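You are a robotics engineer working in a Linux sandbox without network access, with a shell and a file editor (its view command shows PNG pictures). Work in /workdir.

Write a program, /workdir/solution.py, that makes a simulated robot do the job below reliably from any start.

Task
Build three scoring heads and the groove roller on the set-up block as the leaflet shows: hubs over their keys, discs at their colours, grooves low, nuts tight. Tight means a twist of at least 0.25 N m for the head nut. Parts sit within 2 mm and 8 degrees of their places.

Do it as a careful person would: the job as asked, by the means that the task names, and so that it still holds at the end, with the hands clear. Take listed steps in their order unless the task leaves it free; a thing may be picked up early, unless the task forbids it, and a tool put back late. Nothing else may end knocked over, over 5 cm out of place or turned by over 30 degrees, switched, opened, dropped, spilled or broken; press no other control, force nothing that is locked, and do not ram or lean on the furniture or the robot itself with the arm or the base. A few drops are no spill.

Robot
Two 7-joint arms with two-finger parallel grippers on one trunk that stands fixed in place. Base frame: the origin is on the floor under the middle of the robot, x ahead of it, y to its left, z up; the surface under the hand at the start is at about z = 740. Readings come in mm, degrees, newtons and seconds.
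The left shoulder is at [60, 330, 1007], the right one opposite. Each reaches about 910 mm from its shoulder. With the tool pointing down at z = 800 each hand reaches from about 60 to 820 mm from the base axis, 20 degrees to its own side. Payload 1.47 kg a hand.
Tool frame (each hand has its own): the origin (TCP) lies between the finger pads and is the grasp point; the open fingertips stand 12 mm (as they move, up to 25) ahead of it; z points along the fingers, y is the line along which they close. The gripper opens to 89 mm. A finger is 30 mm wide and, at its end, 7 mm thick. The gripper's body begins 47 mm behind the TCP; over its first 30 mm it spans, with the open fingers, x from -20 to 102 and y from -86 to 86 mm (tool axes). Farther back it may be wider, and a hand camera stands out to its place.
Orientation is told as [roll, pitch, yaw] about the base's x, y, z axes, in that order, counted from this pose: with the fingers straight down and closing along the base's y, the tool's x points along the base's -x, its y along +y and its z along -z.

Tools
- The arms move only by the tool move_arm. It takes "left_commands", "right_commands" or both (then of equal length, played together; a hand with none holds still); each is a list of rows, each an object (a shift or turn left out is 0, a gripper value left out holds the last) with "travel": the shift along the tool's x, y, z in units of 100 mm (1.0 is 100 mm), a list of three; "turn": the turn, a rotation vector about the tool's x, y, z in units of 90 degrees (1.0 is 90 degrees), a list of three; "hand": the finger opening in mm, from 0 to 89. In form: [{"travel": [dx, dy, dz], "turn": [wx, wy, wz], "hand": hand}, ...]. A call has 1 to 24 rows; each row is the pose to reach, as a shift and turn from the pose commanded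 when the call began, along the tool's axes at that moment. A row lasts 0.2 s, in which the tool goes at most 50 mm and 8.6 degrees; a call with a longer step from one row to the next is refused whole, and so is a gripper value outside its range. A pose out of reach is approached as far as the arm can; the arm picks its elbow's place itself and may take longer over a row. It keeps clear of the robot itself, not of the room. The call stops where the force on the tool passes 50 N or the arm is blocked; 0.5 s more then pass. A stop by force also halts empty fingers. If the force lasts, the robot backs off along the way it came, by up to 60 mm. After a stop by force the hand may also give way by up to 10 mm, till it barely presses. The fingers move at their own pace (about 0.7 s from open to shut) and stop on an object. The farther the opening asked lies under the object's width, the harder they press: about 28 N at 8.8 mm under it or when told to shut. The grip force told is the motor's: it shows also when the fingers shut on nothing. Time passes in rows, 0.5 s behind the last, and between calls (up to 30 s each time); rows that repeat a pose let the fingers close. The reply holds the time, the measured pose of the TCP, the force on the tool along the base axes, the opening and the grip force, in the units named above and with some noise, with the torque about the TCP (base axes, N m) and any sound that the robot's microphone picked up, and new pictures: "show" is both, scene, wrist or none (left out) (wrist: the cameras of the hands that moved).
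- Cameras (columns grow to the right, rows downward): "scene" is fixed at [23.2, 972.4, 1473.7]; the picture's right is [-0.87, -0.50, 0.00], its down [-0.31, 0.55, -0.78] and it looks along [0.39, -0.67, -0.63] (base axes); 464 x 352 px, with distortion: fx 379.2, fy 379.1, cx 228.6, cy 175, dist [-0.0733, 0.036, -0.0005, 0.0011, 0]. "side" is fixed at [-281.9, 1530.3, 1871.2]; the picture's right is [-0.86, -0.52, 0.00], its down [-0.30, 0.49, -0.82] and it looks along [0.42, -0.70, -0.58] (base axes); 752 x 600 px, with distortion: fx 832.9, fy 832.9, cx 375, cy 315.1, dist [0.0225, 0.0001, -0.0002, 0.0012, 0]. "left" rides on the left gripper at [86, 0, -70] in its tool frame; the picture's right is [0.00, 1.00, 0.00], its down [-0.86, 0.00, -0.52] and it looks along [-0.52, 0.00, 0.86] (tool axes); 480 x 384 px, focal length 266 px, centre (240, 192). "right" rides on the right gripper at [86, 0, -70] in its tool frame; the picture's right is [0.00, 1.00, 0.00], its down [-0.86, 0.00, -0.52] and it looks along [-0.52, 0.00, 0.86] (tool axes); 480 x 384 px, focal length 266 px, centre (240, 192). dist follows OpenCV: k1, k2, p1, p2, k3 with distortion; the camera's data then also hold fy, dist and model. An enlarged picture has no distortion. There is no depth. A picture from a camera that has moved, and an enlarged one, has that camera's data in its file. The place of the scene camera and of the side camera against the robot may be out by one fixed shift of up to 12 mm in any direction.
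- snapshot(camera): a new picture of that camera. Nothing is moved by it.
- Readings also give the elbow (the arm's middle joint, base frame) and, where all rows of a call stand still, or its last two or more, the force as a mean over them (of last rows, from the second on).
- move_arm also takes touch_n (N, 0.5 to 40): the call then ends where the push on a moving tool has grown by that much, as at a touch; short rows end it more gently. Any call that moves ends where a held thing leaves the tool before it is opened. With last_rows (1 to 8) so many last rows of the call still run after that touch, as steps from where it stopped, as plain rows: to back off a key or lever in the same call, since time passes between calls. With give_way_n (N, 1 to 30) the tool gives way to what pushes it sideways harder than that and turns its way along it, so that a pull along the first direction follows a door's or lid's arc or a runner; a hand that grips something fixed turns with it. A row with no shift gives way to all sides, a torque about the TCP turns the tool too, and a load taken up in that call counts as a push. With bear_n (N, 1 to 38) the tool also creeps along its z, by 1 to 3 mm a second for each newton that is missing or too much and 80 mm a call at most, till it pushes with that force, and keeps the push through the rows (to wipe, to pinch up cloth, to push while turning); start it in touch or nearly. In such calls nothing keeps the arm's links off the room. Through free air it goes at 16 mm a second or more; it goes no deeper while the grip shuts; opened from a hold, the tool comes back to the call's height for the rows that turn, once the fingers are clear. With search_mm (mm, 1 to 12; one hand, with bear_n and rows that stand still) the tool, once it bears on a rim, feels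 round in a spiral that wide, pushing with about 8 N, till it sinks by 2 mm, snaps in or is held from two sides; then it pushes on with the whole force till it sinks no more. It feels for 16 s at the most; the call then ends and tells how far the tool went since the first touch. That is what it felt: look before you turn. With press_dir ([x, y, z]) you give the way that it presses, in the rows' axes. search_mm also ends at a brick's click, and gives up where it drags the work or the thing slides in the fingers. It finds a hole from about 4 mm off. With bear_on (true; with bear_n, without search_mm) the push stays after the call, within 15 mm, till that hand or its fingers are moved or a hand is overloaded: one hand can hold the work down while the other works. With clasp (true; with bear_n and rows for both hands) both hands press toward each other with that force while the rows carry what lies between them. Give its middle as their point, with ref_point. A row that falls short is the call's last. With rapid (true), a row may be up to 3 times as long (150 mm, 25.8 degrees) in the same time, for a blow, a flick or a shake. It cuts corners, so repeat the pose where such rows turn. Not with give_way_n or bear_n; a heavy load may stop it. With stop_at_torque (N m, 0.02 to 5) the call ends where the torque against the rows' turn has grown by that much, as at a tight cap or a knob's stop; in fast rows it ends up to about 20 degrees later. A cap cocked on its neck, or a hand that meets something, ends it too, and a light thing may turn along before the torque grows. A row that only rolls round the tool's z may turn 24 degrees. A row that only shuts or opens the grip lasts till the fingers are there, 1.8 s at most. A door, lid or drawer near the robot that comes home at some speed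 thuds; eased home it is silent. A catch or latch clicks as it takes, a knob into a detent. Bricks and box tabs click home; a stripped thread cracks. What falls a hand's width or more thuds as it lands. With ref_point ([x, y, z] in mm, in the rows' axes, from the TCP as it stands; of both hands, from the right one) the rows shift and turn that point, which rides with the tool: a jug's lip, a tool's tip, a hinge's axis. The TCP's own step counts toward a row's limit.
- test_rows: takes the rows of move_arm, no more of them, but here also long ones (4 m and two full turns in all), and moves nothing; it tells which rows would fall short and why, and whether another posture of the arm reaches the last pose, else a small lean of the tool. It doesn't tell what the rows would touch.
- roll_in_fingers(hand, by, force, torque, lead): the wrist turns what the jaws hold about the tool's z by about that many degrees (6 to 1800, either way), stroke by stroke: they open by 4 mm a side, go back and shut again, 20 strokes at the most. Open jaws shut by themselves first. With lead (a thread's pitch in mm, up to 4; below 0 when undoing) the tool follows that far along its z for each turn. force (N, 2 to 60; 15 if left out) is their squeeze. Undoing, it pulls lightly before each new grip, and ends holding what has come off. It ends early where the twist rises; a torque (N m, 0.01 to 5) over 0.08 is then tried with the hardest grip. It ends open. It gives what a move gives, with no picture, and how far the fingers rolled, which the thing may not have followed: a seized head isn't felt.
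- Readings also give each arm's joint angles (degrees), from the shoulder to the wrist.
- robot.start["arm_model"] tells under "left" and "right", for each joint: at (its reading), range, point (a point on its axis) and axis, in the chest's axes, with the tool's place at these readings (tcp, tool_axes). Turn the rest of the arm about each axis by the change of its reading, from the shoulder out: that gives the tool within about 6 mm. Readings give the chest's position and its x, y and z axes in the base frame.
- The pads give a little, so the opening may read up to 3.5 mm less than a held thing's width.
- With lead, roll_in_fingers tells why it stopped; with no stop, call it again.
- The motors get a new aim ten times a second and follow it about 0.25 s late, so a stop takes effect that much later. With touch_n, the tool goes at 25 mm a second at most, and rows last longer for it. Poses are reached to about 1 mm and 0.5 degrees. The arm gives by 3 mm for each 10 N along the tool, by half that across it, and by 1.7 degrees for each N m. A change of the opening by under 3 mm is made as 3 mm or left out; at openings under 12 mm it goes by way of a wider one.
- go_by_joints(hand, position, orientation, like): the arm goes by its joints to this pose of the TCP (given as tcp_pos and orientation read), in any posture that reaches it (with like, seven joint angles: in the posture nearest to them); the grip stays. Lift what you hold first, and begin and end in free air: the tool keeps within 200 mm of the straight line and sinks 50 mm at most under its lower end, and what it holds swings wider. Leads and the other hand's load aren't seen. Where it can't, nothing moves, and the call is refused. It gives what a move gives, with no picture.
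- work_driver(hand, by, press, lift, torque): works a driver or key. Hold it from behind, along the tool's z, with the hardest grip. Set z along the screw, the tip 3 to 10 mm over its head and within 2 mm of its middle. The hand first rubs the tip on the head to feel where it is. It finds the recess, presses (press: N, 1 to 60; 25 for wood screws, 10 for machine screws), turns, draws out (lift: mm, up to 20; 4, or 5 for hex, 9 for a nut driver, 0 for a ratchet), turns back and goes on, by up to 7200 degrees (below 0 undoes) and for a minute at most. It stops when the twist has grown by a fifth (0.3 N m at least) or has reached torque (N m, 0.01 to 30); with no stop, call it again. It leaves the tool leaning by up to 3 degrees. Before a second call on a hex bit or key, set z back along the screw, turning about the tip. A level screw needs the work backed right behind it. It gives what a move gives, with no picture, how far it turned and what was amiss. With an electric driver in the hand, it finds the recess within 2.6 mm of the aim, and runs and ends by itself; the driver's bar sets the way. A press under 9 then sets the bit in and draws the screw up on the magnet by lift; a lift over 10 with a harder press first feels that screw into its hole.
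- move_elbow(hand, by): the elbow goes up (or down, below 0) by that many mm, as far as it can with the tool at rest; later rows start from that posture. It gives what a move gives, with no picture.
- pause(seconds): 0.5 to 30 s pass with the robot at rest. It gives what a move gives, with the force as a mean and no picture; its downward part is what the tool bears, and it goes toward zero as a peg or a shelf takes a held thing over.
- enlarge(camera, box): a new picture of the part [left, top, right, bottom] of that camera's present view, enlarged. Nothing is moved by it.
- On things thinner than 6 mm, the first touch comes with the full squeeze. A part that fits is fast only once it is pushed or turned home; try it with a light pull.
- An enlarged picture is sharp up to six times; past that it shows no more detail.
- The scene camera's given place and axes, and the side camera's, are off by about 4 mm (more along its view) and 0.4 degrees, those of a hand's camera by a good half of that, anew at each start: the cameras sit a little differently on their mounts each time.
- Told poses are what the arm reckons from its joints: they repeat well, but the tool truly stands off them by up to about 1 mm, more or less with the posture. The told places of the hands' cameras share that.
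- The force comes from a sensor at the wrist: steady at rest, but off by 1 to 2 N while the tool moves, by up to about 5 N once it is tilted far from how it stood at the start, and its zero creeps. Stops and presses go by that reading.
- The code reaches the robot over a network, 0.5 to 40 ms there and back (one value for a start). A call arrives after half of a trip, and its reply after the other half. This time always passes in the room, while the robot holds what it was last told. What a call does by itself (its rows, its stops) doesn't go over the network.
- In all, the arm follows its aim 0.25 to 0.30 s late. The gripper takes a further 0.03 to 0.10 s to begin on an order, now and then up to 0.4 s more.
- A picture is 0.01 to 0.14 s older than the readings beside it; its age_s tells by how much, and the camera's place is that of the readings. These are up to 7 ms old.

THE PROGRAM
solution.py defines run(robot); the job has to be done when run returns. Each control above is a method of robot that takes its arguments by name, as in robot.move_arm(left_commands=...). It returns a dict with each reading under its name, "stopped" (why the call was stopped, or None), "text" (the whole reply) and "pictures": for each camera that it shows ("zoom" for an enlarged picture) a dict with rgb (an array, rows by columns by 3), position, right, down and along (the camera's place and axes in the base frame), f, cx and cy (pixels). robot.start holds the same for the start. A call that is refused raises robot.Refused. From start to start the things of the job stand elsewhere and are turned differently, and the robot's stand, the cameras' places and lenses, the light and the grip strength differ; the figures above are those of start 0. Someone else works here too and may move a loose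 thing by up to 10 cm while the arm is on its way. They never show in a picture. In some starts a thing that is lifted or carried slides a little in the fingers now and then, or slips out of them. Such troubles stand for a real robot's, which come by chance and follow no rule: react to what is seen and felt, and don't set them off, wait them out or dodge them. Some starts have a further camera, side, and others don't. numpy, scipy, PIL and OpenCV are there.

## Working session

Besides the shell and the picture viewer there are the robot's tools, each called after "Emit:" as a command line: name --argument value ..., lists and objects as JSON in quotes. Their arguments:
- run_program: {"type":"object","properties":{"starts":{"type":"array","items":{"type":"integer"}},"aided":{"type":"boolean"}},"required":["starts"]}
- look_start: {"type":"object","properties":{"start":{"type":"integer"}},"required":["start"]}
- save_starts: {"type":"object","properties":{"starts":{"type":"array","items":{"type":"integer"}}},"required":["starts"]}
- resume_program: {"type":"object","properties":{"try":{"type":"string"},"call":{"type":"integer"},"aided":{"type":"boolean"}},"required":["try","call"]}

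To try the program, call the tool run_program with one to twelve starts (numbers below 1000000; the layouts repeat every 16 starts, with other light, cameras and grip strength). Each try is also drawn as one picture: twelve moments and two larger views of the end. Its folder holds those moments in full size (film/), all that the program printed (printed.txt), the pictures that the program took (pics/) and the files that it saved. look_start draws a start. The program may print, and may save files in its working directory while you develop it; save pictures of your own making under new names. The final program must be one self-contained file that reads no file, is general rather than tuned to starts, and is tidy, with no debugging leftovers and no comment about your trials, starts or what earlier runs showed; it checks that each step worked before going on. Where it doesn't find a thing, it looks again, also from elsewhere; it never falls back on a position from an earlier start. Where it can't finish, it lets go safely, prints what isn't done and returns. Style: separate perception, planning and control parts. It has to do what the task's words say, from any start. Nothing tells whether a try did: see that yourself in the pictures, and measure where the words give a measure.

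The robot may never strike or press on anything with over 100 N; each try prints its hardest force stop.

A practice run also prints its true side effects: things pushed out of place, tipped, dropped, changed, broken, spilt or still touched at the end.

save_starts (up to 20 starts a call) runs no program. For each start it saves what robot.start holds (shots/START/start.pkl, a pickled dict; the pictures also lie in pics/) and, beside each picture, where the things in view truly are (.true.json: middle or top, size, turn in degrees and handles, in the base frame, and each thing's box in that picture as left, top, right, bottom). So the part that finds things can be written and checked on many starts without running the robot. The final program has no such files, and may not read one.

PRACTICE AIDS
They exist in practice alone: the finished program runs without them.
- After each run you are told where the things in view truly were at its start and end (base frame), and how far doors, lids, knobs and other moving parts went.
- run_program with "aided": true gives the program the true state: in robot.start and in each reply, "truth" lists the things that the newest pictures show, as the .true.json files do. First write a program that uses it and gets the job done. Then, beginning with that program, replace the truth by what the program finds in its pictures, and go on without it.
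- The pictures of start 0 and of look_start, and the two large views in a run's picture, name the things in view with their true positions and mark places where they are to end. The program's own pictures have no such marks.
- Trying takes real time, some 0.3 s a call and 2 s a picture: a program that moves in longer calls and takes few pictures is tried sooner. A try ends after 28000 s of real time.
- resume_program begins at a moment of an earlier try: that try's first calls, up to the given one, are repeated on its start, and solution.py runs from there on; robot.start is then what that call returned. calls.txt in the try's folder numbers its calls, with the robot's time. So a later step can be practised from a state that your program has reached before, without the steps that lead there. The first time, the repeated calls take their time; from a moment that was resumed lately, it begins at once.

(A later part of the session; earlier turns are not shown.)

```bash
cd /workdir; cat src/d_control.py; cat dev/x_log.py; cat dev/sum.py; cat dev/ed.py; cat dev/lib.py; cat dev/show.py
```

```text
# ======================================================================================
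# Control
# ======================================================================================

class Hand:
    """One arm with its gripper and camera."""

    ROWS_PER_CALL = 20

    def __init__(self, robot, side):
        self.robot, self.side = robot, side
        self.arm = ArmModel(robot.start, side)
        self.mount = np.zeros(6)
        self.reply = robot.start
        self.calibrated = False
        self.bench_colour = None
        self.hold = None

    def reading(self, name):
        return np.array(self.reply[f"{self.side}_{name}"], float)

    @property
    def pose(self):
        pose = np.r_[self.reading("tcp_pos"), self.reading("orientation")]
        rough_yaw = self.arm.middle_yaw(pose) + self.arm.sign * self.reading("joint angles")[6]
        pose[5] = rough_yaw + wrap(pose[5] - rough_yaw)
        return pose

    @property
    def opening(self):
        return float(self.reading("opening"))

    def play(self, poses, opening=None, **options):
        """Runs through the poses; returns why it was stopped, or None."""
        origin = self.pose
        for first in range(0, len(poses), self.ROWS_PER_CALL):
            batch, axes = poses[first:first + self.ROWS_PER_CALL], tool_axes(origin)
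            shifts = (batch[:, :3] - origin[:3]) @ axes / 100
            turns = Rotation.from_matrix(axes.T @ tool_axes(batch)).as_rotvec(degrees=True) / 90
            rows = [{"travel": shift, "turn": turn} for shift, turn in zip(shifts.tolist(), turns.tolist())]
            if opening is not None:
                rows[0]["hand"] = float(np.clip(opening, 0, FULL_OPENING))
            self.reply = self.robot.move_arm(**{f"{self.side}_commands": rows}, **options)
            if self.reply["stopped"]:
                return self.reply["stopped"]
            origin = batch[-1]
        return None

    def shift(self, change, step=20.0, **options):
        """Moves straight by a change of pose; returns why it was stopped, or None."""
        return self.play(between(self.pose, self.pose + change, step), **options)

    def move(self, corners, step=45.0, opening=None):
        """Moves through free air by way of the corner poses and makes sure of arriving."""
        corners = np.vstack([self.pose, corners])
        poses = np.concatenate([between(a, b, step) for a, b in zip(corners, corners[1:])])
        stopped = self.play(np.vstack([poses, poses[-1]]), opening)
        miss = self.pose - corners[-1]
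        if stopped or np.linalg.norm(miss[:3]) > 12 or np.abs(miss[3:]).max() > 4:
            raise Setback(f"the {self.side} hand did not arrive ({stopped or 'out of reach'})")

    def settle(self, pose, within=0.35):
        """Comes to a nearby pose as exactly as the arm can."""
        for _ in range(4):
            miss = np.abs(self.pose - pose)
            if np.hypot(*miss[:2]) < within and miss[2] < 2 * within and miss[3:].max() < 2 * within:
                break
            self.move(pose, step=10)

    def lower(self, by, step, force):
        """Goes straight down until the tool meets this force; returns how far short it stopped."""
        goal = self.pose[2] - by
        self.shift(np.r_[0, 0, -by, 0, 0, 0], step, touch_n=force)
        return self.pose[2] - goal

    def is_holding(self):
        return -4 < self.opening - self.hold.part.kind.shape.grip_width < 2

    def check_grip(self):
        """Makes sure that the part is still between the fingers, and notes where that is."""
        part = self.hold.part
        part.top, part.axis = placed(self.pose, self.hold.top[None])[0], tool_axes(self.pose) @ self.hold.axis
        if not self.is_holding():
            raise Setback(f"the {part.kind.name} is not in the {self.side} hand")

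    def raise_elbow(self):
        if abs(self.reading("joint angles")[2]) > 30:
            self.reply = self.robot.move_elbow(hand=self.side, by=300)

    def set_opening(self, opening):
        self.play(np.tile(self.pose, (3, 1)), opening)

    def view(self, picture, calibrated=True):
        fingers = placed(self.pose, finger_corners(self.opening).reshape(-1, 3)).reshape(2, -1, 3)
        return View(picture, self.mount * calibrated, fingers)

    def look(self):
        return self.view(self.robot.snapshot(camera=self.side)["pictures"][self.side])

    def look_at(self, place, radius, calibrated=True):
        """An enlarged picture of the surroundings of a place."""
        sight = (place - self.pose[:3]) @ tool_axes(self.pose) - CAMERA_PLACE
        right, down, depth = CAMERA_AXES @ sight
        picture = self.robot.start["pictures"][self.side]
        size = np.array(picture["rgb"].shape[1::-1])
        half = size / size[1] * np.clip(picture["f"] * radius / depth, size[1] / 12, size[1] / 2)
        middle = np.clip(size / 2 + picture["f"] * np.array([right, down]) / depth, half, size - half)
        box = [int(round(edge)) for edge in (*(middle - half), *(middle + half))]
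        return self.view(self.robot.enlarge(camera=self.side, box=box)["pictures"]["zoom"], calibrated)




# ---- development logging (not part of the final program) ----
import functools, pickle, traceback
_LOG=open('log.txt','w',buffering=1); _S=dict(n=0,pic=0,truth={},clock=0,depth=0,views=[])
_NAMES={'head hub':'hub','head washer':'washer','yellow head disc':'yellow disc','red head disc':'red disc','blue head disc':'blue disc','head nut':'nut','bearing sleeve':'sleeve','groove roller':'roller','end collar':'collar'}
def _f(x):
    if isinstance(x,np.ndarray): return '['+' '.join('%.1f'%v for v in x.ravel()[:9])+']' if np.abs(x).max()>1.01 else '['+' '.join('%.3f'%v for v in x.ravel()[:9])+']'
    if isinstance(x,(float,np.floating)): return '%.2f'%x
    if isinstance(x,Hand): return x.side
    if isinstance(x,Kind): return x.name
    if isinstance(x,Shape): return next((k.name.split()[-1] for k in KINDS.values() if k.shape is x),'peg')
    if isinstance(x,Peg): return x.name+'-peg'
    if isinstance(x,Part): return x.kind.name+_f(x.top)+('ax'+_f(x.axis) if lean_of(x.axis)>2 else '')+(' key%.0f'%x.keyway if x.keyway is not None else '')
    if isinstance(x,Fit): return 'fit%s %slean%.1f q%.2f'%(_f(x.top),'ax'+_f(x.axis)+' ' if lean_of(x.axis)>.01 else '',lean_of(x.axis),x.quality)
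    if isinstance(x,View): return 'V%s'%getattr(x,'no','')
    if isinstance(x,Hold): return 'hold%s ax%s'%(_f(x.top),_f(x.axis))
    if isinstance(x,Carry): return 'carry c%.1f %s %s yaw%.0f -> %s yaw%.0f'%(x.cost,_f(x.hold.part),_f(x.hold),x.pick_yaw,_f(x.goal),x.goal_yaw)
    if isinstance(x,(tuple,list)): return '('+', '.join(_f(v) for v in x[:4])+')'
    if isinstance(x,dict): return '{'+', '.join('%s:%s'%(k,_f(v)) for k,v in x.items())+'}'
    if isinstance(x,(Bench,ArmModel,Explorer)): return ''
    return str(x)
def log(*a): _LOG.write('%4d %6.1f %s%s\n'%(_S['n'],_S['clock'],' '*_S['depth'],' '.join(v if isinstance(v,str) else _f(v) for v in a)))
def _trace(owner,name,enter=False,after=None):
    fn=owner[name] if isinstance(owner,dict) else getattr(owner,name,None)
    if fn is None: return
    @functools.wraps(fn)
    def w(*a,**k):
        args=' '.join(_f(v) for v in a)
        if enter: log('>'+name,args); _S['depth']+=1
        try: r=fn(*a,**k)
        except Exception as e:
            log('!'+name,'' if enter else args,repr(e)); raise
        finally: _S['depth']-=enter
        if not enter or after: log(name,'' if enter else args,'=',r,after(*a) if after else '')
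        return r
    if isinstance(owner,dict): owner[name]=w
    else: setattr(owner,name,w)
_st=lambda h,*a:'pose%s F%s M%.2f open%.1f'%(_f(h.pose),_f(h.reading('ft_force')),h.reading('moment')[2],h.opening)
for _n in ('fit','pick','slide_on','set_down','bring_nearer','look_for_fallen','put_aside','search','tighten','measure_pegs','calibrate_right','look_for_parts','recover','stand_up','let_go','take_off','press_home','work_in'): _trace(Fitter,_n,True)
for _n in ('sight','is_seated','feel_height','note','measure_twist'): _trace(Fitter,_n)
_trace(Fitter,'measure_hold',after=lambda s,h,*a:_f(h.hold))
for _n in ('lower','set_opening','wiggle'): _trace(Hand,_n,after=_st)
_trace(Hand,'settle',after=lambda h,p,*a:'miss'+_f(h.pose-p))
for _n in ('identify','keyway_direction','plan_carry','solve_mount'): _trace(globals(),_n)
_view=Hand.view
def _v(self,picture,calibrated=True):
    v=_view(self,picture,calibrated); v.no=len(_S['views']); _S['views'].append(dict(pic={k:(cv2.imencode('.png',x)[1] if k=='rgb' else x) for k,x in picture.items()},pose=self.pose,opening=self.opening,mount=self.mount*calibrated,truth=_S.get('last_truth'),call=_S['n'])); return v
Hand.view=_v
class _Robot:
    def __init__(s,r): s._r=r; s.start=r.start; s.Refused=r.Refused
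    def __getattr__(s,name):
        def call(**k):
            r=getattr(s._r,name)(**k); _S['n']+=1; _S['clock']=r.get('clock',_S['clock'])
            if r.get('truth'): _S['last_truth']=[(_NAMES[t['name']],t['centre'],t['yaw'],t['tilt']) for t in r['truth'] if t['name'] in _NAMES]
            extra=[l for l in r['text'].split('\n') if l and 'joints allow' not in l and not l.startswith(('left_','right_','chest','clock','pictures','picture'))] if name not in('enlarge','snapshot') else []
            if r.get('stopped') and 'left the tool' in r['stopped']: log('SLIP',_f(np.array(r['left_tcp_pos'])),_f(np.array(r['right_tcp_pos'])))
            if extra or r.get('stopped'): log('  ~'+name,' | '.join(extra)[:330].replace('the force on the tool changed by as much as was asked; the commanded pose now lies on the row\'s line','TOUCH'))
            return r
        return call
def print(*a): log('PRINT',*a)
_run=run
def run(robot):
    try: _run(_Robot(robot))
    except Exception: log(traceback.format_exc()); raise
    finally: log('end'); pickle.dump(_S['views'],open('views.pkl','wb'))
# usage: sum.py run-prefix   : key events of each try
import sys,glob,re
for f in sorted(glob.glob(f'/workdir/runs/{sys.argv[1]}*/log.txt')):
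    L=open(f).read().split('\n'); print('==',f.split('/')[3],L[-2][:12],'fits',sum('>fit' in l for l in L))
    grip=None
    for i,l in enumerate(L):
        if 'lower' in l and ' -8 4 20' in l: grip=l
        if '>pick' in l: what=re.search(r'>pick +(\w+) carry \S+ ([a-z ]+)\[',l).groups()
        if 'SLIP' in l: print('  ',l[:11],'SLIP',*what,'from',re.search(r'pose\[(\S+ \S+ \S+)',grip)[1],'at',re.findall(r'\[(.*?)\]',l)[what[0]=='right'],'dt %.1f'%(float(l[4:11])-float(grip[4:11])))
        elif re.search(r'PRINT|Traceback|Error|>press_home|>put_aside|crack|thud|sound',l): print('  ',re.sub(' +',' ',l)[:170])
        elif 'note' in l and any('>look_for_fallen' in x for x in L[max(0,i-2):i]): print('  ',re.sub(' +',' ',l)[:170])
        elif 'measure_hold' in l:
            m=re.search(r'sight +\w+ (\w+) \[(.*?)\] \[(.*?)\].*= \((V\d+), fit\[(.*?)\].*lean(\S+) q([\d.]+)',L[i-1])
            if not m: print('  ',l[:150]); continue
            d=[float(b)-float(a) for a,b in zip(m[2].split(),m[5].split())]
            if max(map(abs,d))>2 or float(m[6])>2.5 or float(m[7])<.55: print('  ',l[:11],'hold',m[1],m[4],'moved',[round(x,1) for x in d],'lean',m[6],'q',m[7])
def ed(path,*pairs):
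    p='/workdir/src/'+path if not path.startswith('/') else path; s=open(p).read()
    for a,b in zip(pairs[::2],pairs[1::2]):
        assert s.count(a)==1,(s.count(a),a); s=s.replace(a,b)
    open(p,'w').write(s)
def block(path,start,end,new):
    p='/workdir/src/'+path; s=open(p).read(); assert s.count(start)==1,(s.count(start),start)
    a=s.index(start); b=s.index(end,a+len(start)) if end else len(s); open(p,'w').write(s[:a]+new+s[b:])
import glob, sys, pickle, json
sys.dont_write_bytecode=True
exec(compile(''.join(open(f).read() for f in sorted(glob.glob('/workdir/src/[a-y]_*.py'))),'/workdir/solution_src','exec'))
NAMES={'head hub':'hub','head washer':'washer','yellow head disc':'yellow disc','red head disc':'red disc','blue head disc':'blue disc','head nut':'nut','bearing sleeve':'sleeve','groove roller':'roller','end collar':'collar'}
def shot(s,side):
    d=pickle.load(open(f'/workdir/shots/{s}/start.pkl','rb'))
    pose=np.r_[d[side+'_tcp_pos'],d[side+'_orientation']]
    f=(pose[:3]+finger_corners(d[side+'_opening'])@tool_axes(pose).T).reshape(2,-1,3)
    return View(d['pictures'][side],np.zeros(6),f)
def truth(s):
    T=[]
    for c in ('left','right','scene'):
        t=json.load(open(f'/workdir/shots/{s}/pics/000_{c}.true.json')); t=t.get('things',t)
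        for k in t:
            if k['name'] in NAMES and not any(np.allclose(k['centre'],o[1]) for o in T): T.append((NAMES[k['name']],np.array(k['centre']),k['yaw']))
    return T
def gathered():
    for f in sorted(glob.glob('/workdir/runs/01[0-2]_*/gather.pkl')): yield f.split('/')[3],pickle.load(open(f,'rb'))
def vw(pic,pose,opening=89,mount=np.zeros(6)):
    return View(pic,mount,placed(pose,finger_corners(opening).reshape(-1,3)).reshape(2,-1,3))
def sheet(ims,cols,path='/tmp/a.png',scale=1):
    ims=[cv2.resize(i,None,fx=scale,fy=scale,interpolation=cv2.INTER_AREA) for i in ims]
    ims+= [0*ims[0]]*(-len(ims)%cols)
    cv2.imwrite(path,np.vstack([np.hstack(ims[i:i+cols]) for i in range(0,len(ims),cols)])[:,:,::-1])
def drawn(shape,v,f,text=''):
    im=v.rgb.copy()
    for u in v.project(f.top+outline(shape,v,f.top,f.axis)[0]): cv2.circle(im,tuple(np.round(u).astype(int).tolist()),1,(255,255,0),-1)
    cv2.putText(im,text,(4,26),0,.9,(255,255,255),2); return im
def views(run):
    f=glob.glob(f'/workdir/runs/{run}*/views.pkl')[0]; V=pickle.load(open(f,'rb')); out=[]
    for d in V:
        p=dict(d['pic']); p['rgb']=cv2.imdecode(p['rgb'],1); v=vw(p,d['pose'],d['opening'],d['mount']); v.d=d; out.append(v)
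    return out
def masked(v,im):
    im[cv2.Canny(v.clear*255,1,2)>0]=(255,0,255); return im
# usage: show.py run cols scale V-numbers...   (draws the logged fit)
exec(open('/workdir/dev/lib.py').read())
import re
run,cols,scale=sys.argv[1],int(sys.argv[2]),float(sys.argv[3]); V=views(run)
L=open(glob.glob(f'/workdir/runs/{run}*/log.txt')[0]).read(); ims=[]
SH=dict(hub=HUB,washer=WASHER,disc=DISC,nut=NUT,sleeve=SLEEVE,roller=ROLLER,collar=COLLAR,peg=PEG)
for n in sys.argv[4:]:
    v=V[int(n)]; m=re.search(r'sight +\w+ (\w+) .*\(V%s, fit\[(.*?)\] (?:ax\[(.*?)\] )?lean(\S+) q([\d.]+)'%n,L)
    if m:
        f=Fit(np.array(m[2].split(),float),unit(np.array(m[3].split(),float)) if m[3] else UP,0); im=drawn(SH[m[1]],v,f,f'{n} {m[1]} q{m[5]}')
    else: im=v.rgb.copy(); cv2.putText(im,n,(4,26),0,.9,(255,255,255),2)
    ims.append(masked(v,im))
sheet(ims,cols,scale=scale)
```

```bash
cd /workdir; cat src/e_job.py
```

```text
class Explorer:
    """Moves the hands about to learn where the block and the parts are."""

    def __init__(self, robot):
        self.robot = robot
        self.left, self.right = Hand(robot, "left"), Hand(robot, "right")
        self.bench = Bench()

    def park(self, hand):
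        """Takes a hand out to its own side, clear of the work."""
        outward = 40 * hand.arm.sign
        pose = np.r_[hand.arm.shoulder[:2] + 360 * heading(outward)[:2], self.bench.z + 220, 0, 0, outward + 45 * hand.arm.sign]
        if apart(hand.pose, pose) > 20:
            hand.move(plan_route(hand.arm, self.bench, hand.pose, pose, gripper_points(FULL_OPENING), 30))

    def travel(self, hand, goal, opening=None):
        """Takes a hand to a pose: high over everything if empty, close over the ground if it holds a part."""
        other = self.right if hand is self.left else self.left
        if hand.arm.sign * (goal[1] - other.pose[1]) < 420:
            self.park(other)
        if hand.hold:
            hand.move(plan_low_route(hand.arm, self.bench, hand.hold, hand.pose, goal), step=15)
        else:
            hand.raise_elbow()
            points = gripper_points(max(hand.opening, opening or 0))
            hand.move(plan_route(hand.arm, self.bench, hand.pose, goal, points, 15, self.bench.z + SLEEVE.height), opening=opening)

    def stand_to_see(self, hand, place, distance, yaw=0, slant=28):
        self.travel(hand, plan_view(hand.arm, self.bench, place, distance, yaw, slant), FULL_OPENING)

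    def label_views(self):
        for hand in (self.left, self.right):
            yield hand.view(self.robot.start["pictures"][hand.side])
        for x, y in itertools.product((500, 620, 400), (200, 0, 400)):
            self.stand_to_see(self.left, np.array([x, y, self.bench.z]), 380)
            yield self.left.look()

    def find_block(self):
        """Finds the block by its labels, then measures its pegs."""
        for view in self.label_views():
            for score, labels in find_labels(view)[:1]:
                if score > 0.03:
                    self.sketch_block(labels)
                    try:
                        return self.measure_pegs()
                    except Setback:
                        self.bench = Bench()
        raise Setback("the set-up block was not found")

    def sketch_block(self, labels):
        bench = self.bench
        right_label, middle_label, left_label = sorted(labels.values(), key=lambda place: place[1])
        bench.front = direction_of(left_label - right_label) + 90
        bench.middle = np.mean([right_label, middle_label, left_label], 0) - LABEL_TO_PEG * heading(bench.front)[:2]
        places = {colour: (0, PEG_SPACING * np.round(bench.block_offsets(place)[1] / PEG_SPACING), SHORT_PEG)
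                  for colour, place in labels.items()}
        for name, (behind, left, length) in {**places, "tall": (*TALL_PEG_PLACE, TALL_PEG)}.items():
            bench.pegs[name] = Peg(name, bench.beside_block(behind, left, BLOCK_HEIGHT + length), length)
        self.stand_to_see(self.left, bench.beside_block(-40, 0), 330)
        self.map_bench(self.left)

    def sight_from_all_sides(self, hand, things, stances):
        """Looks at things, {name: (shape, rough top)}, from stances, (name, distance, yaw), with the camera as told."""
        sightings = []
        for name, distance, yaw in stances:
            shape, top = things[name]
            self.stand_to_see(hand, top, distance, yaw, slant=33)
            view = hand.look_at(top, shape.radius + 16, calibrated=False)
            fit = fit_shape(shape, view, top, span=12)
            if fit.quality > 0.5 and np.linalg.norm(fit.top - top) < 18:
                sightings.append((name, view, fit.top))
        while len(sightings) >= 0.7 * len(stances) and {name for name, _, _ in sightings} == set(things):
            misses = solve_mount(sightings, {})[2]
            if misses.max() < 0.9:
                return sightings
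            del sightings[misses.argmax()]
        raise Setback(f"the pictures of the {hand.side} hand do not agree")

    def feel_height(self, hand, place):
        """The height of a flat spot, by a light touch with the fingertips."""
        opening = 14
        self.travel(hand, np.r_[place + (tip_reach(opening) + 14) * UP, 0, 0, hand.pose[5]], opening)
        if hand.lower(28, 1.5, 3) < 2:
            raise Setback("the peg is not where it was seen")
        height = hand.pose[2] - tip_reach(opening)
        hand.move(raised(hand.pose, 15))
        return height

    def measure_pegs(self):
        """Measures the pegs, and with them how the left camera sits on its hand."""
        bench, hand = self.bench, self.left
        left, middle, right = sorted(COLOURS, key=lambda colour: -bench.pegs[colour].top[1])
        stances = [(middle, 280, 20), (middle, 280, 200), (middle, 170, 280), (middle, 170, 190), (middle, 170, 100),
                   (left, 170, 105), (right, 170, 95), ("tall", 180, 60), ("tall", 150, 10),
                   (right, 170, 20), (left, 170, 20), (middle, 170, 20)]
        sightings = self.sight_from_all_sides(hand, {name: (PEG, peg.top) for name, peg in bench.pegs.items()}, stances)
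        tops = solve_mount(sightings, {})[1]
        if max(abs(apart(tops[end], tops[middle]) - PEG_SPACING) for end in (left, right)) > 6:
            raise Setback("these are not the block's pegs")
        hand.mount, tops, _ = solve_mount(sightings, {middle: self.feel_height(hand, tops[middle])})
        hand.calibrated = True
        for name, peg in bench.pegs.items():
            peg.top = tops[name]
        bench.middle, bench.front = tops[middle], direction_of(tops[left] - tops[right]) + 90
        bench.z = np.mean([peg.top[2] - peg.length for peg in bench.pegs.values()]) - BLOCK_HEIGHT

    def calibrate_right(self):
        """Learns how the right camera sits on its hand, from a part that stands near."""
        hand = self.right
        for part in sorted((part for part in self.bench.parts if part.kind.shape in (NUT, HUB, COLLAR)),
                           key=lambda part: apart(part.top, hand.arm.shoulder) + 150 * (part.kind.shape is not NUT))[:4]:
            stances = [("part", distance, hand.arm.middle_yaw(part.top) + turn)
                       for distance, turn in ((190, 150), (190, 60), (190, -30), (190, -120), (280, 0), (280, 150))]
            try:
                sightings = self.sight_from_all_sides(hand, {"part": (part.kind.shape, part.top)}, stances)
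            except Setback:
                continue
            hand.mount, tops, _ = solve_mount(sightings, {"part": part.kind.laid_out_top(self.bench.z)})
            hand.calibrated, part.top = True, tops["part"]
            return

    def map_bench(self, hand):
        """Takes a wide picture and notes where it shows bare bench."""
        bench, view = self.bench, hand.look()
        if hand.bench_colour is None:
            behind, left = bench.block_offsets(bench.grid.xy)
            strip = bench.grid.at_height(bench.z)[(np.abs(behind + 125) < 60) & (np.abs(left + 135) < 265)]
            hand.bench_colour = np.median(view.colours(strip[view.sees(strip)]), axis=0)
        bench.bare |= bare_bench(view, bench.grid, bench.z, hand.bench_colour)
        return view

    def missing(self):
        """The kinds of which not all parts are accounted for."""
        known = self.bench.parts + [part for peg in self.bench.pegs.values() for part in peg.fitted]
        return [kind for kind in KINDS.values() if sum(part.kind is kind for part in known) < kind.count]

    def look_for_parts(self, hand):
        """Notes the parts, not known yet, that a hand sees from where it is."""
        bench, view = self.bench, self.map_bench(hand)
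        grid = Grid(view.origin[:2] - 420, view.origin[:2] + 480, 1.5)
        leaflets, tried = bench.leaflets(), []
        for place in likely_places(view, grid, bench.z, self.missing()):
            behind, left = bench.block_offsets(place)
            taken = [top for top, _ in bench.standing()] + tried
            if (behind < -215 or abs(left) > 620 or bench.grid.read(leaflets, place) or len(tried) > 8 or not self.missing()
                    or any(apart(view.along_sight(place, top[2]), top) < 28 for top in taken)):
                continue
            close = hand.look_at(place - 8 * UP, 52)
            kind, fit = identify(close, place, bench.z + np.array([0, BOSS_HEIGHT])) or (None, None)
            if kind in self.missing() and all(apart(fit.top, top) > 30 for top, _ in bench.standing()):
                bench.parts.append(Part(kind, fit.top))
                self.note(bench.parts[-1], close, fit)
            else:
                tried.append(place)

    def look_for_fallen(self, hand, kind, place):
        """Notes a part of this kind if one lies, in whatever way, around a place."""
        bench, shape = self.bench, kind.shape
        floors = bench.z + np.array([0, 12, 24, 36])
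        known = [top for top, _ in bench.standing([peg for peg in bench.pegs.values() if peg.takes_next(kind)])]
        view, tried = hand.look_at(place, 120), []
        for guess in likely_poses(shape, view, place, 80, floors):
            if len(tried) > 3 or guess.quality < 0.25:
                break
            if any(apart(view.along_sight(guess.top, top[2]), top) < 18 for top in known + tried):
                continue
            tried.append(guess.top)
            close = hand.look_at(guess.top - guess.axis * shape.height / 3, shape.extent + 18)
            fits = [fit_shape(shape, close, start.top, start.axis, span=2, freedom=5)
                    for start in [guess, *likely_poses(shape, close, guess.top, 10, floors)[:10]]]
            fit = max(fits, key=lambda fit: fit.quality)
            rests_at = Part(kind, fit.top, fit.axis).lowest_z() - bench.z
            if shows(kind, close, fit, 0.5) and -5 < rests_at < 85 and all(apart(fit.top, top) > 12 for top in known):
                bench.parts.append(Part(kind, fit.top))
                return self.note(bench.parts[-1], close, fit)

    def note(self, part, view, fit):
        """Takes over what an enlarged picture shows of a part. One that stands flat is set on its support."""
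        bench, shape = self.bench, part.kind.shape
        support = min(bench.supports(fit.top), key=lambda z: abs(z + shape.height - fit.top[2]))
        stands = lean_of(fit.axis) < 2 and abs(support + shape.height - fit.top[2]) < 0.022 * np.linalg.norm(fit.top - view.origin)
        part.top, part.axis = (view.along_sight(fit.top, support + shape.height), UP) if stands else (fit.top, fit.axis)
        part.on_boss = stands and support > bench.z + BLOCK_HEIGHT + 1
        if stands and support == bench.z:
            bench.bare |= apart(bench.grid.xy, part.top) < shape.radius + 6
        if shape is HUB:
            keyway, clearness = keyway_direction(view, fit)
            if clearness > 0.4 or part.keyway is None:
                part.keyway = direction_of(keyway @ frame_about(fit.axis))

    def survey(self):
        bench = self.bench
        for hand, behind, left in ((self.left, -40, 0), (self.left, -40, 310), (self.left, 70, 310),
                                   (self.right, -40, -260), (self.right, -40, -430), (self.right, 170, -370)):
            self.stand_to_see(hand, bench.beside_block(behind, left), 330)
            self.look_for_parts(hand)
        bench.bosses = [np.r_[part.top[:2], bench.z + BOSS_HEIGHT] for part in bench.parts if part.on_boss]

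    def search(self, kind, near):
        """Looks for one more part of a kind, first around a place and then all over the bench."""
        bench, count = self.bench, sum(part.kind is kind for part in self.bench.parts)
        for spot, turn in plan_search(bench, near):
            hand = self.left if apart(spot, self.left.arm.shoulder) < apart(spot, self.right.arm.shoulder) + 120 else self.right
            try:
                self.stand_to_see(hand, spot, 230, hand.arm.middle_yaw(spot) + hand.arm.sign * turn, slant=25)
            except Setback:
                continue
            for look in (lambda: self.look_for_fallen(hand, kind, spot), lambda: self.look_for_parts(hand)):
                look()
                if sum(part.kind is kind for part in bench.parts) > count:
                    return
        raise Impasse(f"no {kind.name} was found")


class Fitter(Explorer):
    """Carries the parts to their pegs and fits them."""

    ATTEMPTS = 10

    def sight(self, hand, shape, top, axis, span):
        view = hand.look_at(top - axis * shape.height / 3, shape.extent + span + 4)
        return view, fit_leaning(shape, view, top, axis, span)

    def check_place(self, hand, part, span):
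        """Makes sure that a part is where it should be, and measures it anew."""
        view, fit = self.sight(hand, part.kind.shape, part.top, part.axis, span)
        if not shows(part.kind, view, fit, 0.42) or abs(fit.top[2] - part.top[2]) > 8:
            self.bench.parts.remove(part)
            self.bench.lost.append(part)
            raise Setback(f"the {part.kind.name} is not where it should be")
        self.note(part, view, fit)

    def reach_for(self, hand, hold, yaw):
        """Brings the open fingers around a part, looking at it on the way."""
        part = hold.part
        shape = part.kind.shape
        hover = shape.grip_depth + 22 + shape.radius * np.hypot(*part.axis[:2])
        self.travel(hand, raised(hold.grasps(yaw), hover), shape.approach_opening)
        self.map_bench(hand)
        self.check_place(hand, part, 12)
        hand.settle(raised(hold.grasps(yaw), hover - 12), within=0.7)
        if hand.lower(hand.pose[2] - hold.grasps(yaw)[2], 3, 4) > 2.5:
            raise Setback(f"the fingers met something beside the {part.kind.name}")
        self.check_place(hand, part, 4)
        if np.linalg.norm(hold.grasps(yaw)[:3] - hand.pose[:3]) > 4:
            raise Setback(f"the {part.kind.name} is not between the fingers")

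    def pick(self, hand, carry):
        part = carry.hold.part
        self.reach_for(hand, carry.hold, carry.pick_yaw)
        axes = tool_axes(hand.pose)
        keyway = None if part.keyway is None else frame_about(part.axis) @ heading(part.keyway) @ axes
        hand.hold = Hold(part, (part.top - hand.pose[:3]) @ axes * [1, 0, 1], unit(part.axis @ axes * [1, 0, 1]), keyway)
        self.bench.parts.remove(part)
        hand.set_opening(part.kind.shape.grip_width - 10)
        hand.lower(-8, 4, 20)
        hand.check_grip()

    def measure_hold(self, hand):
        """Looks how the part really lies between the fingers; tells whether it could be made out."""
        hand.check_grip()
        hold, pose = hand.hold, hand.pose
        shape, axes = hold.part.kind.shape, tool_axes(pose)
        view, fit = self.sight(hand, shape, hold.part.top, hold.part.axis, span=8)
        if fit.quality < 0.35:
            return False
        hold.top, hold.axis = (fit.top - pose[:3]) @ axes, fit.axis @ axes
        if shape is HUB:
            keyway, clearness = keyway_direction(view, fit)
            if clearness > 0.4 and keyway @ axes @ hold.keyway > np.cos(np.radians(25)):
                hold.keyway = keyway @ axes
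        return True

    def let_go(self, hand, resting_top):
        """Opens the fingers, lifts them clear and looks whether the part has come to rest as meant."""
        hold, part = hand.hold, hand.hold.part
        if hold.keyway is not None:
            part.keyway = direction_of(tool_axes(hand.pose) @ hold.keyway)
        part.top, part.axis, hand.hold = resting_top, UP, None
        self.bench.parts.append(part)
        hand.set_opening(part.kind.shape.approach_opening)
        hand.move(raised(hand.pose, part.kind.shape.grip_depth + 22), step=15)
        self.check_place(hand, part, 4)

    def set_down(self, hand, top, yaw):
        """Stands the held part on the bench."""
        hold = hand.hold
        self.travel(hand, raised(hold.poses(top, yaw), 10))
        if self.measure_hold(hand):
            hand.settle(raised(hold.poses(top, yaw), 7), within=1)
        hand.lower(16, 1.5, 3)
        hand.check_grip()
        self.let_go(hand, np.r_[hold.part.top[:2], top[2]])

    def bring_nearer(self, part, peg):
        """Stands a part upright where the left hand can take it well, with either hand."""
        spots = plan_set_down_spots(self.bench, part, peg.top, self.left.arm)
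        pitches = (0, -8, -15, 10, 20, 30, 38, 45) if lean_of(part.axis) < 45 else (-30, -22, 45, 52, 60, 68, 75)
        carries = {hand: plan_carry(hand.arm, self.bench, part, spots, pitches) for hand in (self.right, self.left)}
        hand = min(carries, key=lambda hand: carries[hand].cost if carries[hand] else np.inf)
        if carries[hand] is None:
            raise Setback(f"the {part.kind.name} cannot be gripped where it is")
        if not hand.calibrated:
            self.calibrate_right()
        self.pick(hand, carries[hand])
        self.set_down(hand, carries[hand].goal, carries[hand].goal_yaw)

    def pose_over_peg(self, hold, peg, yaw, gap, offset=(0, 0, 0)):
        if hold.keyway is not None:
            yaw += wrap(self.bench.front - hold.keyway_at_yaw_zero() - yaw) + offset[2]
        return hold.poses(np.r_[peg.top[:2] + offset[:2], peg.entry_z() + hold.part.kind.shape.height + gap], yaw)

    def slide_on(self, hand, peg, yaw):
        """Lowers the held part over the peg: a thin ring or a nut onto the neck's cone, anything else all the way."""
        hold = hand.hold
        shape = hold.part.kind.shape
        self.travel(hand, self.pose_over_peg(hold, peg, yaw, 9))
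        end_z = peg.entry_z() + shape.height - 3 if shape is NUT else peg.seat(shape)[2]
        for offset in ((0, 0, 0), (0, 0, 0), (1, 0, 3), (-1, 0, -3), (0, 1, 6), (0, -1, -6)):
            if not self.measure_hold(hand) or lean_of(hold.part.axis) > 20:
                break
            hand.settle(self.pose_over_peg(hold, peg, yaw, 2, offset))
            if shape.thin:
                hand.lower(3.8, 1, 2.5)
                return hand.check_grip()
            for force in (5, 10):
                hand.lower(placed(hand.pose, hold.top[None])[0, 2] - end_z + 2, 1.5, force)
                hand.check_grip()
                if hold.part.top[2] < end_z + 1.5:
                    return
            hand.move(raised(hand.pose, peg.entry_z() + shape.height + 6 - hold.part.top[2]), step=4)
        raise Setback(f"the {hold.part.kind.name} does not go on the {peg.name} peg")

    def tighten(self, hand, peg):
        """Runs down the nut that the fingers are around, until the twist has risen."""
        for _ in range(4):
            hand.reply = self.robot.roll_in_fingers(hand=hand.side, by=1800, force=15, torque=0.35, lead=1.5)
            if hand.reply["stopped"]:
                break
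        peg.tight = "torque asked for" in (hand.reply["stopped"] or "")

    def press_home(self, hand, part, peg):
        """Pushes a ring that hangs on the hub's neck down, with a fingertip on either side of the neck."""
        opening = HUB.grip_width + 5
        yaws = yaw_choices(hand.arm, peg.top)
        poses = pose_with([0, 0, tip_reach(opening)], np.r_[peg.top[:2], part.bulk()[0][2] + 6], angle_choices(hand.arm, peg.top, [0])[0])
        across_slope = np.abs(np.cos(np.radians(yaws - direction_of(part.axis))))
        pose = poses[np.argmin(hand.arm.strain(poses) + 2 * across_slope + np.abs(yaws - hand.arm.bearing(peg.top) - 25) / 120)]
        self.travel(hand, pose, opening)
        hand.settle(pose)
        hand.lower(part.bulk()[0][2] + 8 - peg.seat(part.kind.shape)[2], 1.5, 8)
        hand.move(raised(pose, 10), step=15)
        hand.set_opening(FULL_OPENING)
        part.top, part.axis = peg.seat(part.kind.shape), UP
        self.check_place(hand, part, 3)

    def advance(self, part, peg):
        """Takes a part one step further: nearer to its peg, onto it, or home on it."""
        hand, shape = self.left, part.kind.shape
        if shape.thin and peg.has_caught(part):
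            return self.press_home(hand, part, peg)
        pitches = (0,) if shape is NUT else (0, -8, -15, 10)
        carry = plan_carry(hand.arm, self.bench, part, [peg.seat(shape)], pitches, peg)
        if carry is None:
            return self.bring_nearer(part, peg)
        if shape is NUT and peg.has_caught(part) and lean_of(part.axis) < 3:
            self.reach_for(hand, carry.hold, carry.goal_yaw)
            hand.hold = carry.hold
            self.bench.parts.remove(part)
        else:
            self.pick(hand, carry)
            self.slide_on(hand, peg, carry.goal_yaw)
        if shape is NUT:
            self.tighten(hand, peg)
        self.let_go(hand, peg.seat(shape))

    def put_aside(self, hand):
        """Stands the held part on the nearest free spot."""
        part = hand.hold.part
        yaws = hand.pose[5] + np.array([0, -20, 20, -45, 45, -90, 90])
        for spot in plan_set_down_spots(self.bench, part, part.top, self.left.arm):
            poses = raised(hand.hold.poses(spot, yaws), 4)
            costs = stance_costs(hand.arm, self.bench, self.bench.heights(clutter=False), part.kind.shape, poses, 30)
            if np.isfinite(costs.min()):
                return self.set_down(hand, spot, yaws[(costs + np.abs(yaws - yaws[0]) / 90).argmin()])

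    def recover(self, hand):
        """After a setback, leaves a hand empty and clear of everything."""
        if hand.hold and hand.is_holding():
            try:
                self.put_aside(hand)
            except Setback as setback:
                print(f"While putting a part aside: {setback}")
        if hand.hold:
            if hand.is_holding():
                hand.lower(100, 3, 3)
                hand.set_opening(hand.hold.part.kind.shape.approach_opening)
            hand.hold.part.top = placed(hand.pose, hand.hold.top[None])[0]
            self.bench.lost.append(hand.hold.part)
            hand.hold = None
        if hand.pose[2] < self.bench.z + 115:
            hand.shift(np.r_[0, 0, self.bench.z + 120 - hand.pose[2], 0, 0, 0])

    def fit(self, kind, peg):
        """Gets a part of this kind home on the peg."""
        bench = self.bench
        for _ in range(self.ATTEMPTS):
            try:
                while bench.lost:
                    part = bench.lost.pop()
                    self.search(part.kind, part.top)
                if not any(part.kind is kind for part in bench.parts):
                    self.search(kind, bench.beside_block(270, -350))
                part = min((part for part in bench.parts if part.kind is kind), key=lambda part: apart(part.top, peg.top))
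                if peg.is_home(part) and (peg.tight or kind.shape is not NUT):
                    bench.parts.remove(part)
                    peg.fitted.append(Part(kind, peg.seat(kind.shape)))
                    return
                self.advance(part, peg)
            except Setback as setback:
                print(f"{kind.name.capitalize()} for the {peg.name} peg: {setback}")
                for hand in (self.left, self.right):
                    self.recover(hand)
        raise Impasse(f"the {kind.name} could not be fitted")


def leaflet_steps():
    """(kind, peg) in the leaflet's order."""
    layers = ("hub", "washer", "{} disc", "washer", "nut")
    heads = [(layer.format(colour), colour) for layer in layers for colour in COLOURS]
    return heads + [(name, "tall") for name in ("sleeve", "roller", "collar")]


def run(robot):
    fitter, steps = Fitter(robot), leaflet_steps()
    try:
        fitter.find_block()
        fitter.survey()
        while steps:
            name, peg = steps[0]
            fitter.fit(KINDS[name], fitter.bench.pegs[peg])
            steps.pop(0)
    except (Setback, Impasse, robot.Refused) as problem:
        print(f"Stopped: {problem}. Not done:", ", ".join(f"{name} on the {peg} peg" for name, peg in steps))
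    for hand in (fitter.left, fitter.right):
        fitter.park(hand)
```

```bash
cd /workdir; ls; ls runs | tail -12; ls shots | tr '\n' ' '; ls runs/017_start20* ; nproc; free -g | head -2
```

```text
build.sh
dev
pics
runs
shots
solution.py
src
start0
013_start0
014_start0
015_start16
015_start19
015_start22
016_start16
016_start2
016_start22
017_start16
017_start19
017_start20
017_start22
0 1 10 11 12 13 14 15 2 3 4 5 6 7 8 9 calls.txt
film
film.png
log.txt
pics
printed.txt
solution.py
views.pkl
2
               total        used        free      shared  buff/cache   available
Mem:               3           0           3           0           0           3
```

View /workdir/start0/pics/000_side.png

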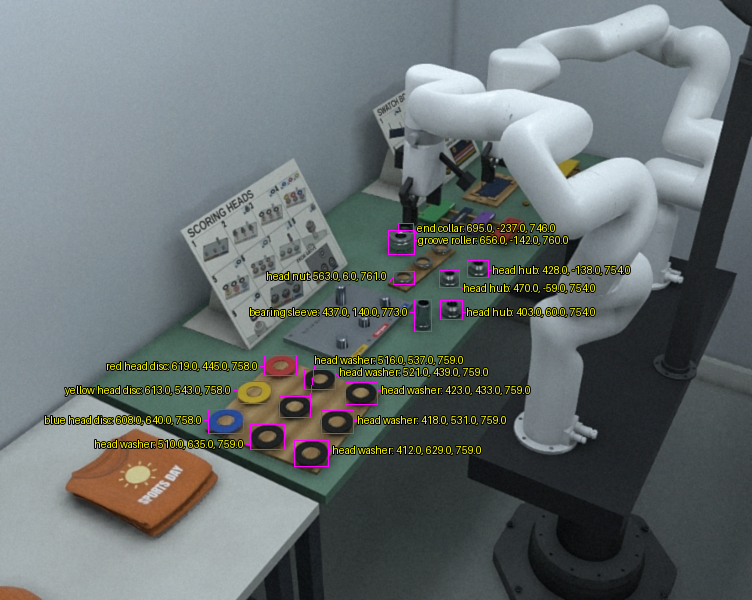

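View /workdir/runs/017_start20/film.png

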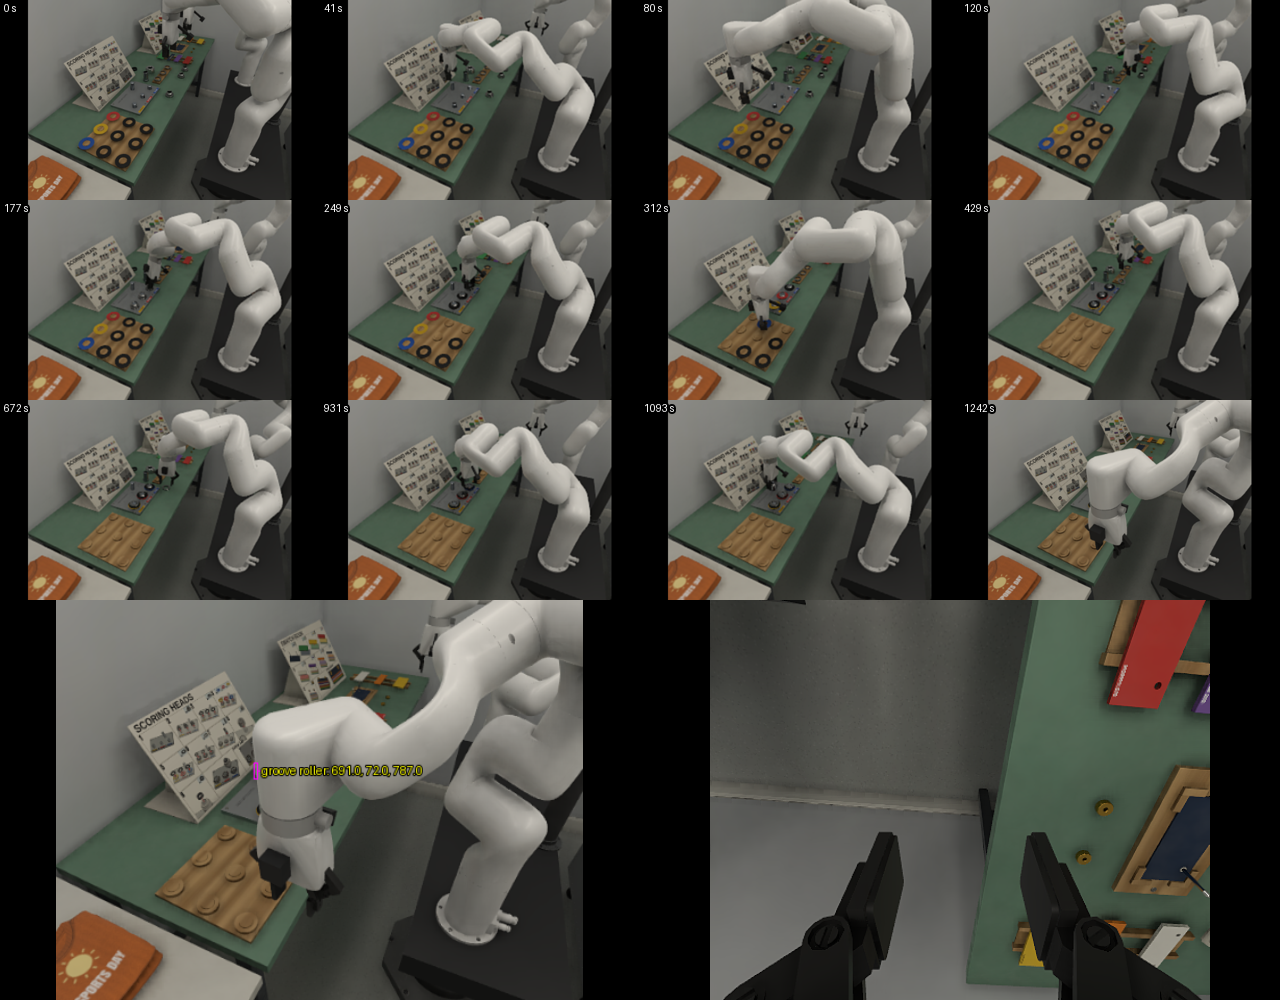

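```bash
cd /workdir; python3 dev/sum.py 017 | grep -v measure_hold | head -70; cat /tmp/t10.py; cat /tmp/t11.py
```

```text
== 017_start16  448  998.3  fits 18
    222  306.0 hold disc V82 moved [0.7, 0.3, 5.4] lean 3.7 q 0.96
== 017_start19  483 1085.1  fits 18
    391  915.7 hold sleeve V126 moved [-2.1, -0.5, -0.8] lean 1.0 q 0.67
== 017_start20  597 1242.1  fits 18
    284  403.4 hold washer V101 moved [0.3, -1.2, 0.1] lean 0.3 q 0.53
    301  422.7 SLIP left nut from 595.2 -93.3 788.9 at 544.5 -77.6 795.8 dt 2.0
    301 422.7 PRINT Nut for the yellow peg: the left hand did not arrive (stopped in row 7 (left hand): the held thing left the tool; the commanded pose is now the measured 
    305 428.8 note nut[561.1 -83.6 755.8] V107 fit[561.1 -83.6 755.8] ax[-0.471 0.160 0.868] lean29.8 q0.96 = None 
    367  651.6 SLIP left nut from 521.8 -56.8 772.5 at 504.3 -20.2 780.2 dt 2.0
    367 651.6 PRINT Nut for the red peg: the left hand did not arrive (stopped in row 7 (left hand): the held thing left the tool; the commanded pose is now the measured one
    371 657.7 note nut[514.3 -42.1 745.6] V128 fit[514.3 -42.1 745.6] ax[-0.012 0.004 1.000] lean0.7 q0.84 = None 
    536 1122.4 hold roller V168 moved [3.8, 0.1, -1.2] lean 6.8 q 0.71
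== 017_start22  533 1123.4  fits 18
     98  117.3 hold hub V49 moved [0.6, -0.5, -0.8] lean 0.3 q 0.32
    98 117.3 PRINT Hub for the yellow peg: the hub does not go on the yellow peg
    98 117.3 >put_aside left
    429 917.0 PRINT Sleeve for the tall peg: the sleeve is not where it should be
    435 931.4 note sleeve[741.0 -118.9 805.6] V141 fit[741.0 -118.9 805.6] ax[0.003 0.003 1.000] lean0.2 q0.75 = None 
    470 1011.3 hold sleeve V150 moved [0.0, 0.7, -3.3] lean 0.3 q 0.73
    490 1047.0 hold roller V155 moved [3.3, 0.9, 1.3] lean 0.9 q 0.71
exec(open('/workdir/dev/lib.py').read())
import re,time
SH=dict(hub=HUB,washer=WASHER,disc=DISC,nut=NUT,sleeve=SLEEVE,roller=ROLLER,collar=COLLAR)
for run in sys.argv[1:]:
    V=views(run); L=open(glob.glob(f'runs/{run}*/log.txt')[0]).read().split('\n'); t=time.time(); n=0
    for i,l in enumerate(L):
        if 'measure_hold' in l:
            s=[x for x in L[i-2:i] if 'sight' in x][-1]
            m=re.search(r'sight +\w+ (\w+) \[(.*?)\] \[(.*?)\].*= \(V(\d+), fit\[(.*?)\].*lean(\S+) q([\d.]+)',s)
            v=V[int(m[4])]; top=np.array(m[2].split(),float); ax=unit(np.array(m[3].split(),float)); A=tool_axes(v.d['pose'])
            f=fit_held(SH[m[1]],v,top,ax,A[:,1]); n+=1
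            d=np.linalg.norm(f.top-np.array(m[5].split(),float))
            if d>.4 or f.quality<.62: print(run,m[4],m[1],'old q',m[7],'lean',m[6],'new q%.2f lean%.1f'%(f.quality,lean_of(f.axis)),'moved',((f.top-top)@A).round(1),'diff%.1f'%d)
    print((time.time()-t)/n)
exec(open('/workdir/dev/lib.py').read())
import re
SH=dict(hub=HUB,washer=WASHER,disc=DISC,nut=NUT,sleeve=SLEEVE,roller=ROLLER,collar=COLLAR); ims=[]; C={}
for a in sys.argv[1:]:
    run,no=a.split(':'); V=C.setdefault(run,None) or views(run); C[run]=V; L=open(glob.glob(f'runs/{run}*/log.txt')[0]).read()
    m=re.search(r'sight +\w+ (\w+) \[(.*?)\] \[(.*?)\].*= \(V(%s), fit'%no,L)
    v=V[int(m[4])]; top=np.array(m[2].split(),float); ax=unit(np.array(m[3].split(),float)); A=tool_axes(v.d['pose'])
    f=fit_held(SH[m[1]],v,top,ax,A[:,1]); ims.append(masked(v,drawn(SH[m[1]],v,f,f'{no} q{f.quality:.2f} l{lean_of(f.axis):.1f}')))
sheet(ims,3,scale=1)
```

```bash
cd /workdir; grep -n "roller" runs/017_start20/log.txt | cut -c1-230 | tail -22; python3 dev/show.py 017_start20 3 1 166 167 168 169 170 171
```

```text
528: 481 1019.6   >pick  right carry c0.0 roller[692.7 -181.8 779.7] hold[0.0 0.0 -8.5] ax[0.000 0.000 -1.000] yaw-307 -> [517.0 -60.0 779.7] yaw-304
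529: 486 1032.7    sight  right roller [692.7 -181.8 779.7] [0.000 0.000 1.000] 12 = (V158, fit[692.5 -182.1 779.5] lean0.0 q0.63) 
530: 486 1032.7    note  roller[692.7 -181.8 779.7] V158 fit[692.5 -182.1 779.5] lean0.0 q0.63 = None 
533: 489 1037.1    sight  right roller [692.4 -182.2 779.7] [0.000 0.000 1.000] 4 = (V159, fit[692.3 -182.0 779.8] lean0.0 q0.65) 
534: 489 1037.1    note  roller[692.4 -182.2 779.7] V159 fit[692.3 -182.0 779.8] lean0.0 q0.65 = None 
538: 494 1046.7    sight  right roller [517.5 -59.1 792.0] [-0.004 0.001 1.000] = (V160, fit[517.5 -60.4 792.7] ax[-0.000 0.017 1.000] lean1.0 q0.79) 
545: 499 1052.4     sight  right roller [517.1 -59.8 779.7] [0.000 0.000 1.000] 4 = (V161, fit[518.3 -58.3 779.7] lean0.0 q0.62) 
546: 499 1052.4     note  roller[517.1 -59.8 779.7] V161 fit[518.3 -58.3 779.7] lean0.0 q0.62 = None 
547: 499 1052.4  plan_carry   roller[518.3 -58.3 779.7] ([690.5 72.2 805.8]) (0, -8, -15, 10) tall-peg = carry c0.0 roller[518.3 -58.3 779.7] hold[0.0 0.0 -8.5] ax[0.000 0.000 -1.000] yaw5 -> [690.5 72.2 805.8] yaw3 
548: 499 1052.4  >pick  left carry c0.0 roller[518.3 -58.3 779.7] hold[0.0 0.0 -8.5] ax[0.000 0.000 -1.000] yaw5 -> [690.5 72.2 805.8] yaw3
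549: 504 1065.3   sight  left roller [518.3 -58.3 779.7] [0.000 0.000 1.000] 12 = (V163, fit[517.2 -57.7 779.4] lean0.0 q0.68) 
550: 504 1065.3   note  roller[518.3 -58.3 779.7] V163 fit[517.2 -57.7 779.4] lean0.0 q0.68 = None 
553: 509 1071.5   sight  left roller [517.0 -57.7 779.7] [0.000 0.000 1.000] 4 = (V164, fit[516.9 -57.9 779.3] lean0.0 q0.61) 
554: 509 1071.5   note  roller[517.0 -57.7 779.7] V164 fit[516.9 -57.9 779.3] lean0.0 q0.61 = None 
558: 514 1081.5   sight  left roller [690.5 73.8 870.5] [0.001 0.005 1.000] = (V165, fit[689.9 73.3 870.9] ax[0.014 0.012 1.000] lean1.0 q0.69) 
564: 521 1097.1   sight  left roller [690.7 71.8 861.5] [0.004 0.001 1.000] = (V166, fit[690.1 71.9 861.8] ax[-0.009 -0.001 1.000] lean0.5 q0.69) 
570: 528 1113.0   sight  left roller [690.0 72.2 860.1] [-0.007 -0.001 1.000] = (V167, fit[689.5 72.5 860.4] ax[-0.007 -0.001 1.000] lean0.4 q0.64) 
577: 536 1122.4   sight  left roller [690.7 72.2 865.5] [0.000 -0.010 1.000] = (V168, fit[694.5 72.3 864.3] ax[0.114 -0.033 0.993] lean6.8 q0.71) 
584: 542 1137.5   sight  left roller [689.6 71.5 865.4] [-0.003 0.003 1.000] = (V169, fit[689.6 71.4 863.5] ax[-0.003 0.003 1.000] lean0.3 q0.64) 
590: 551 1155.4   sight  left roller [691.4 73.6 860.9] [0.002 0.002 1.000] = (V170, fit[691.5 73.1 858.9] ax[-0.006 0.020 1.000] lean1.2 q0.78) 
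596: 560 1171.6   sight  left roller [690.5 72.2 805.8] [0.000 0.000 1.000] 4 = (V171, fit[690.7 71.5 806.2] lean0.0 q0.50) 
597: 560 1171.6   note  roller[690.5 72.2 805.8] V171 fit[690.7 71.5 806.2] lean0.0 q0.50 = None 
```

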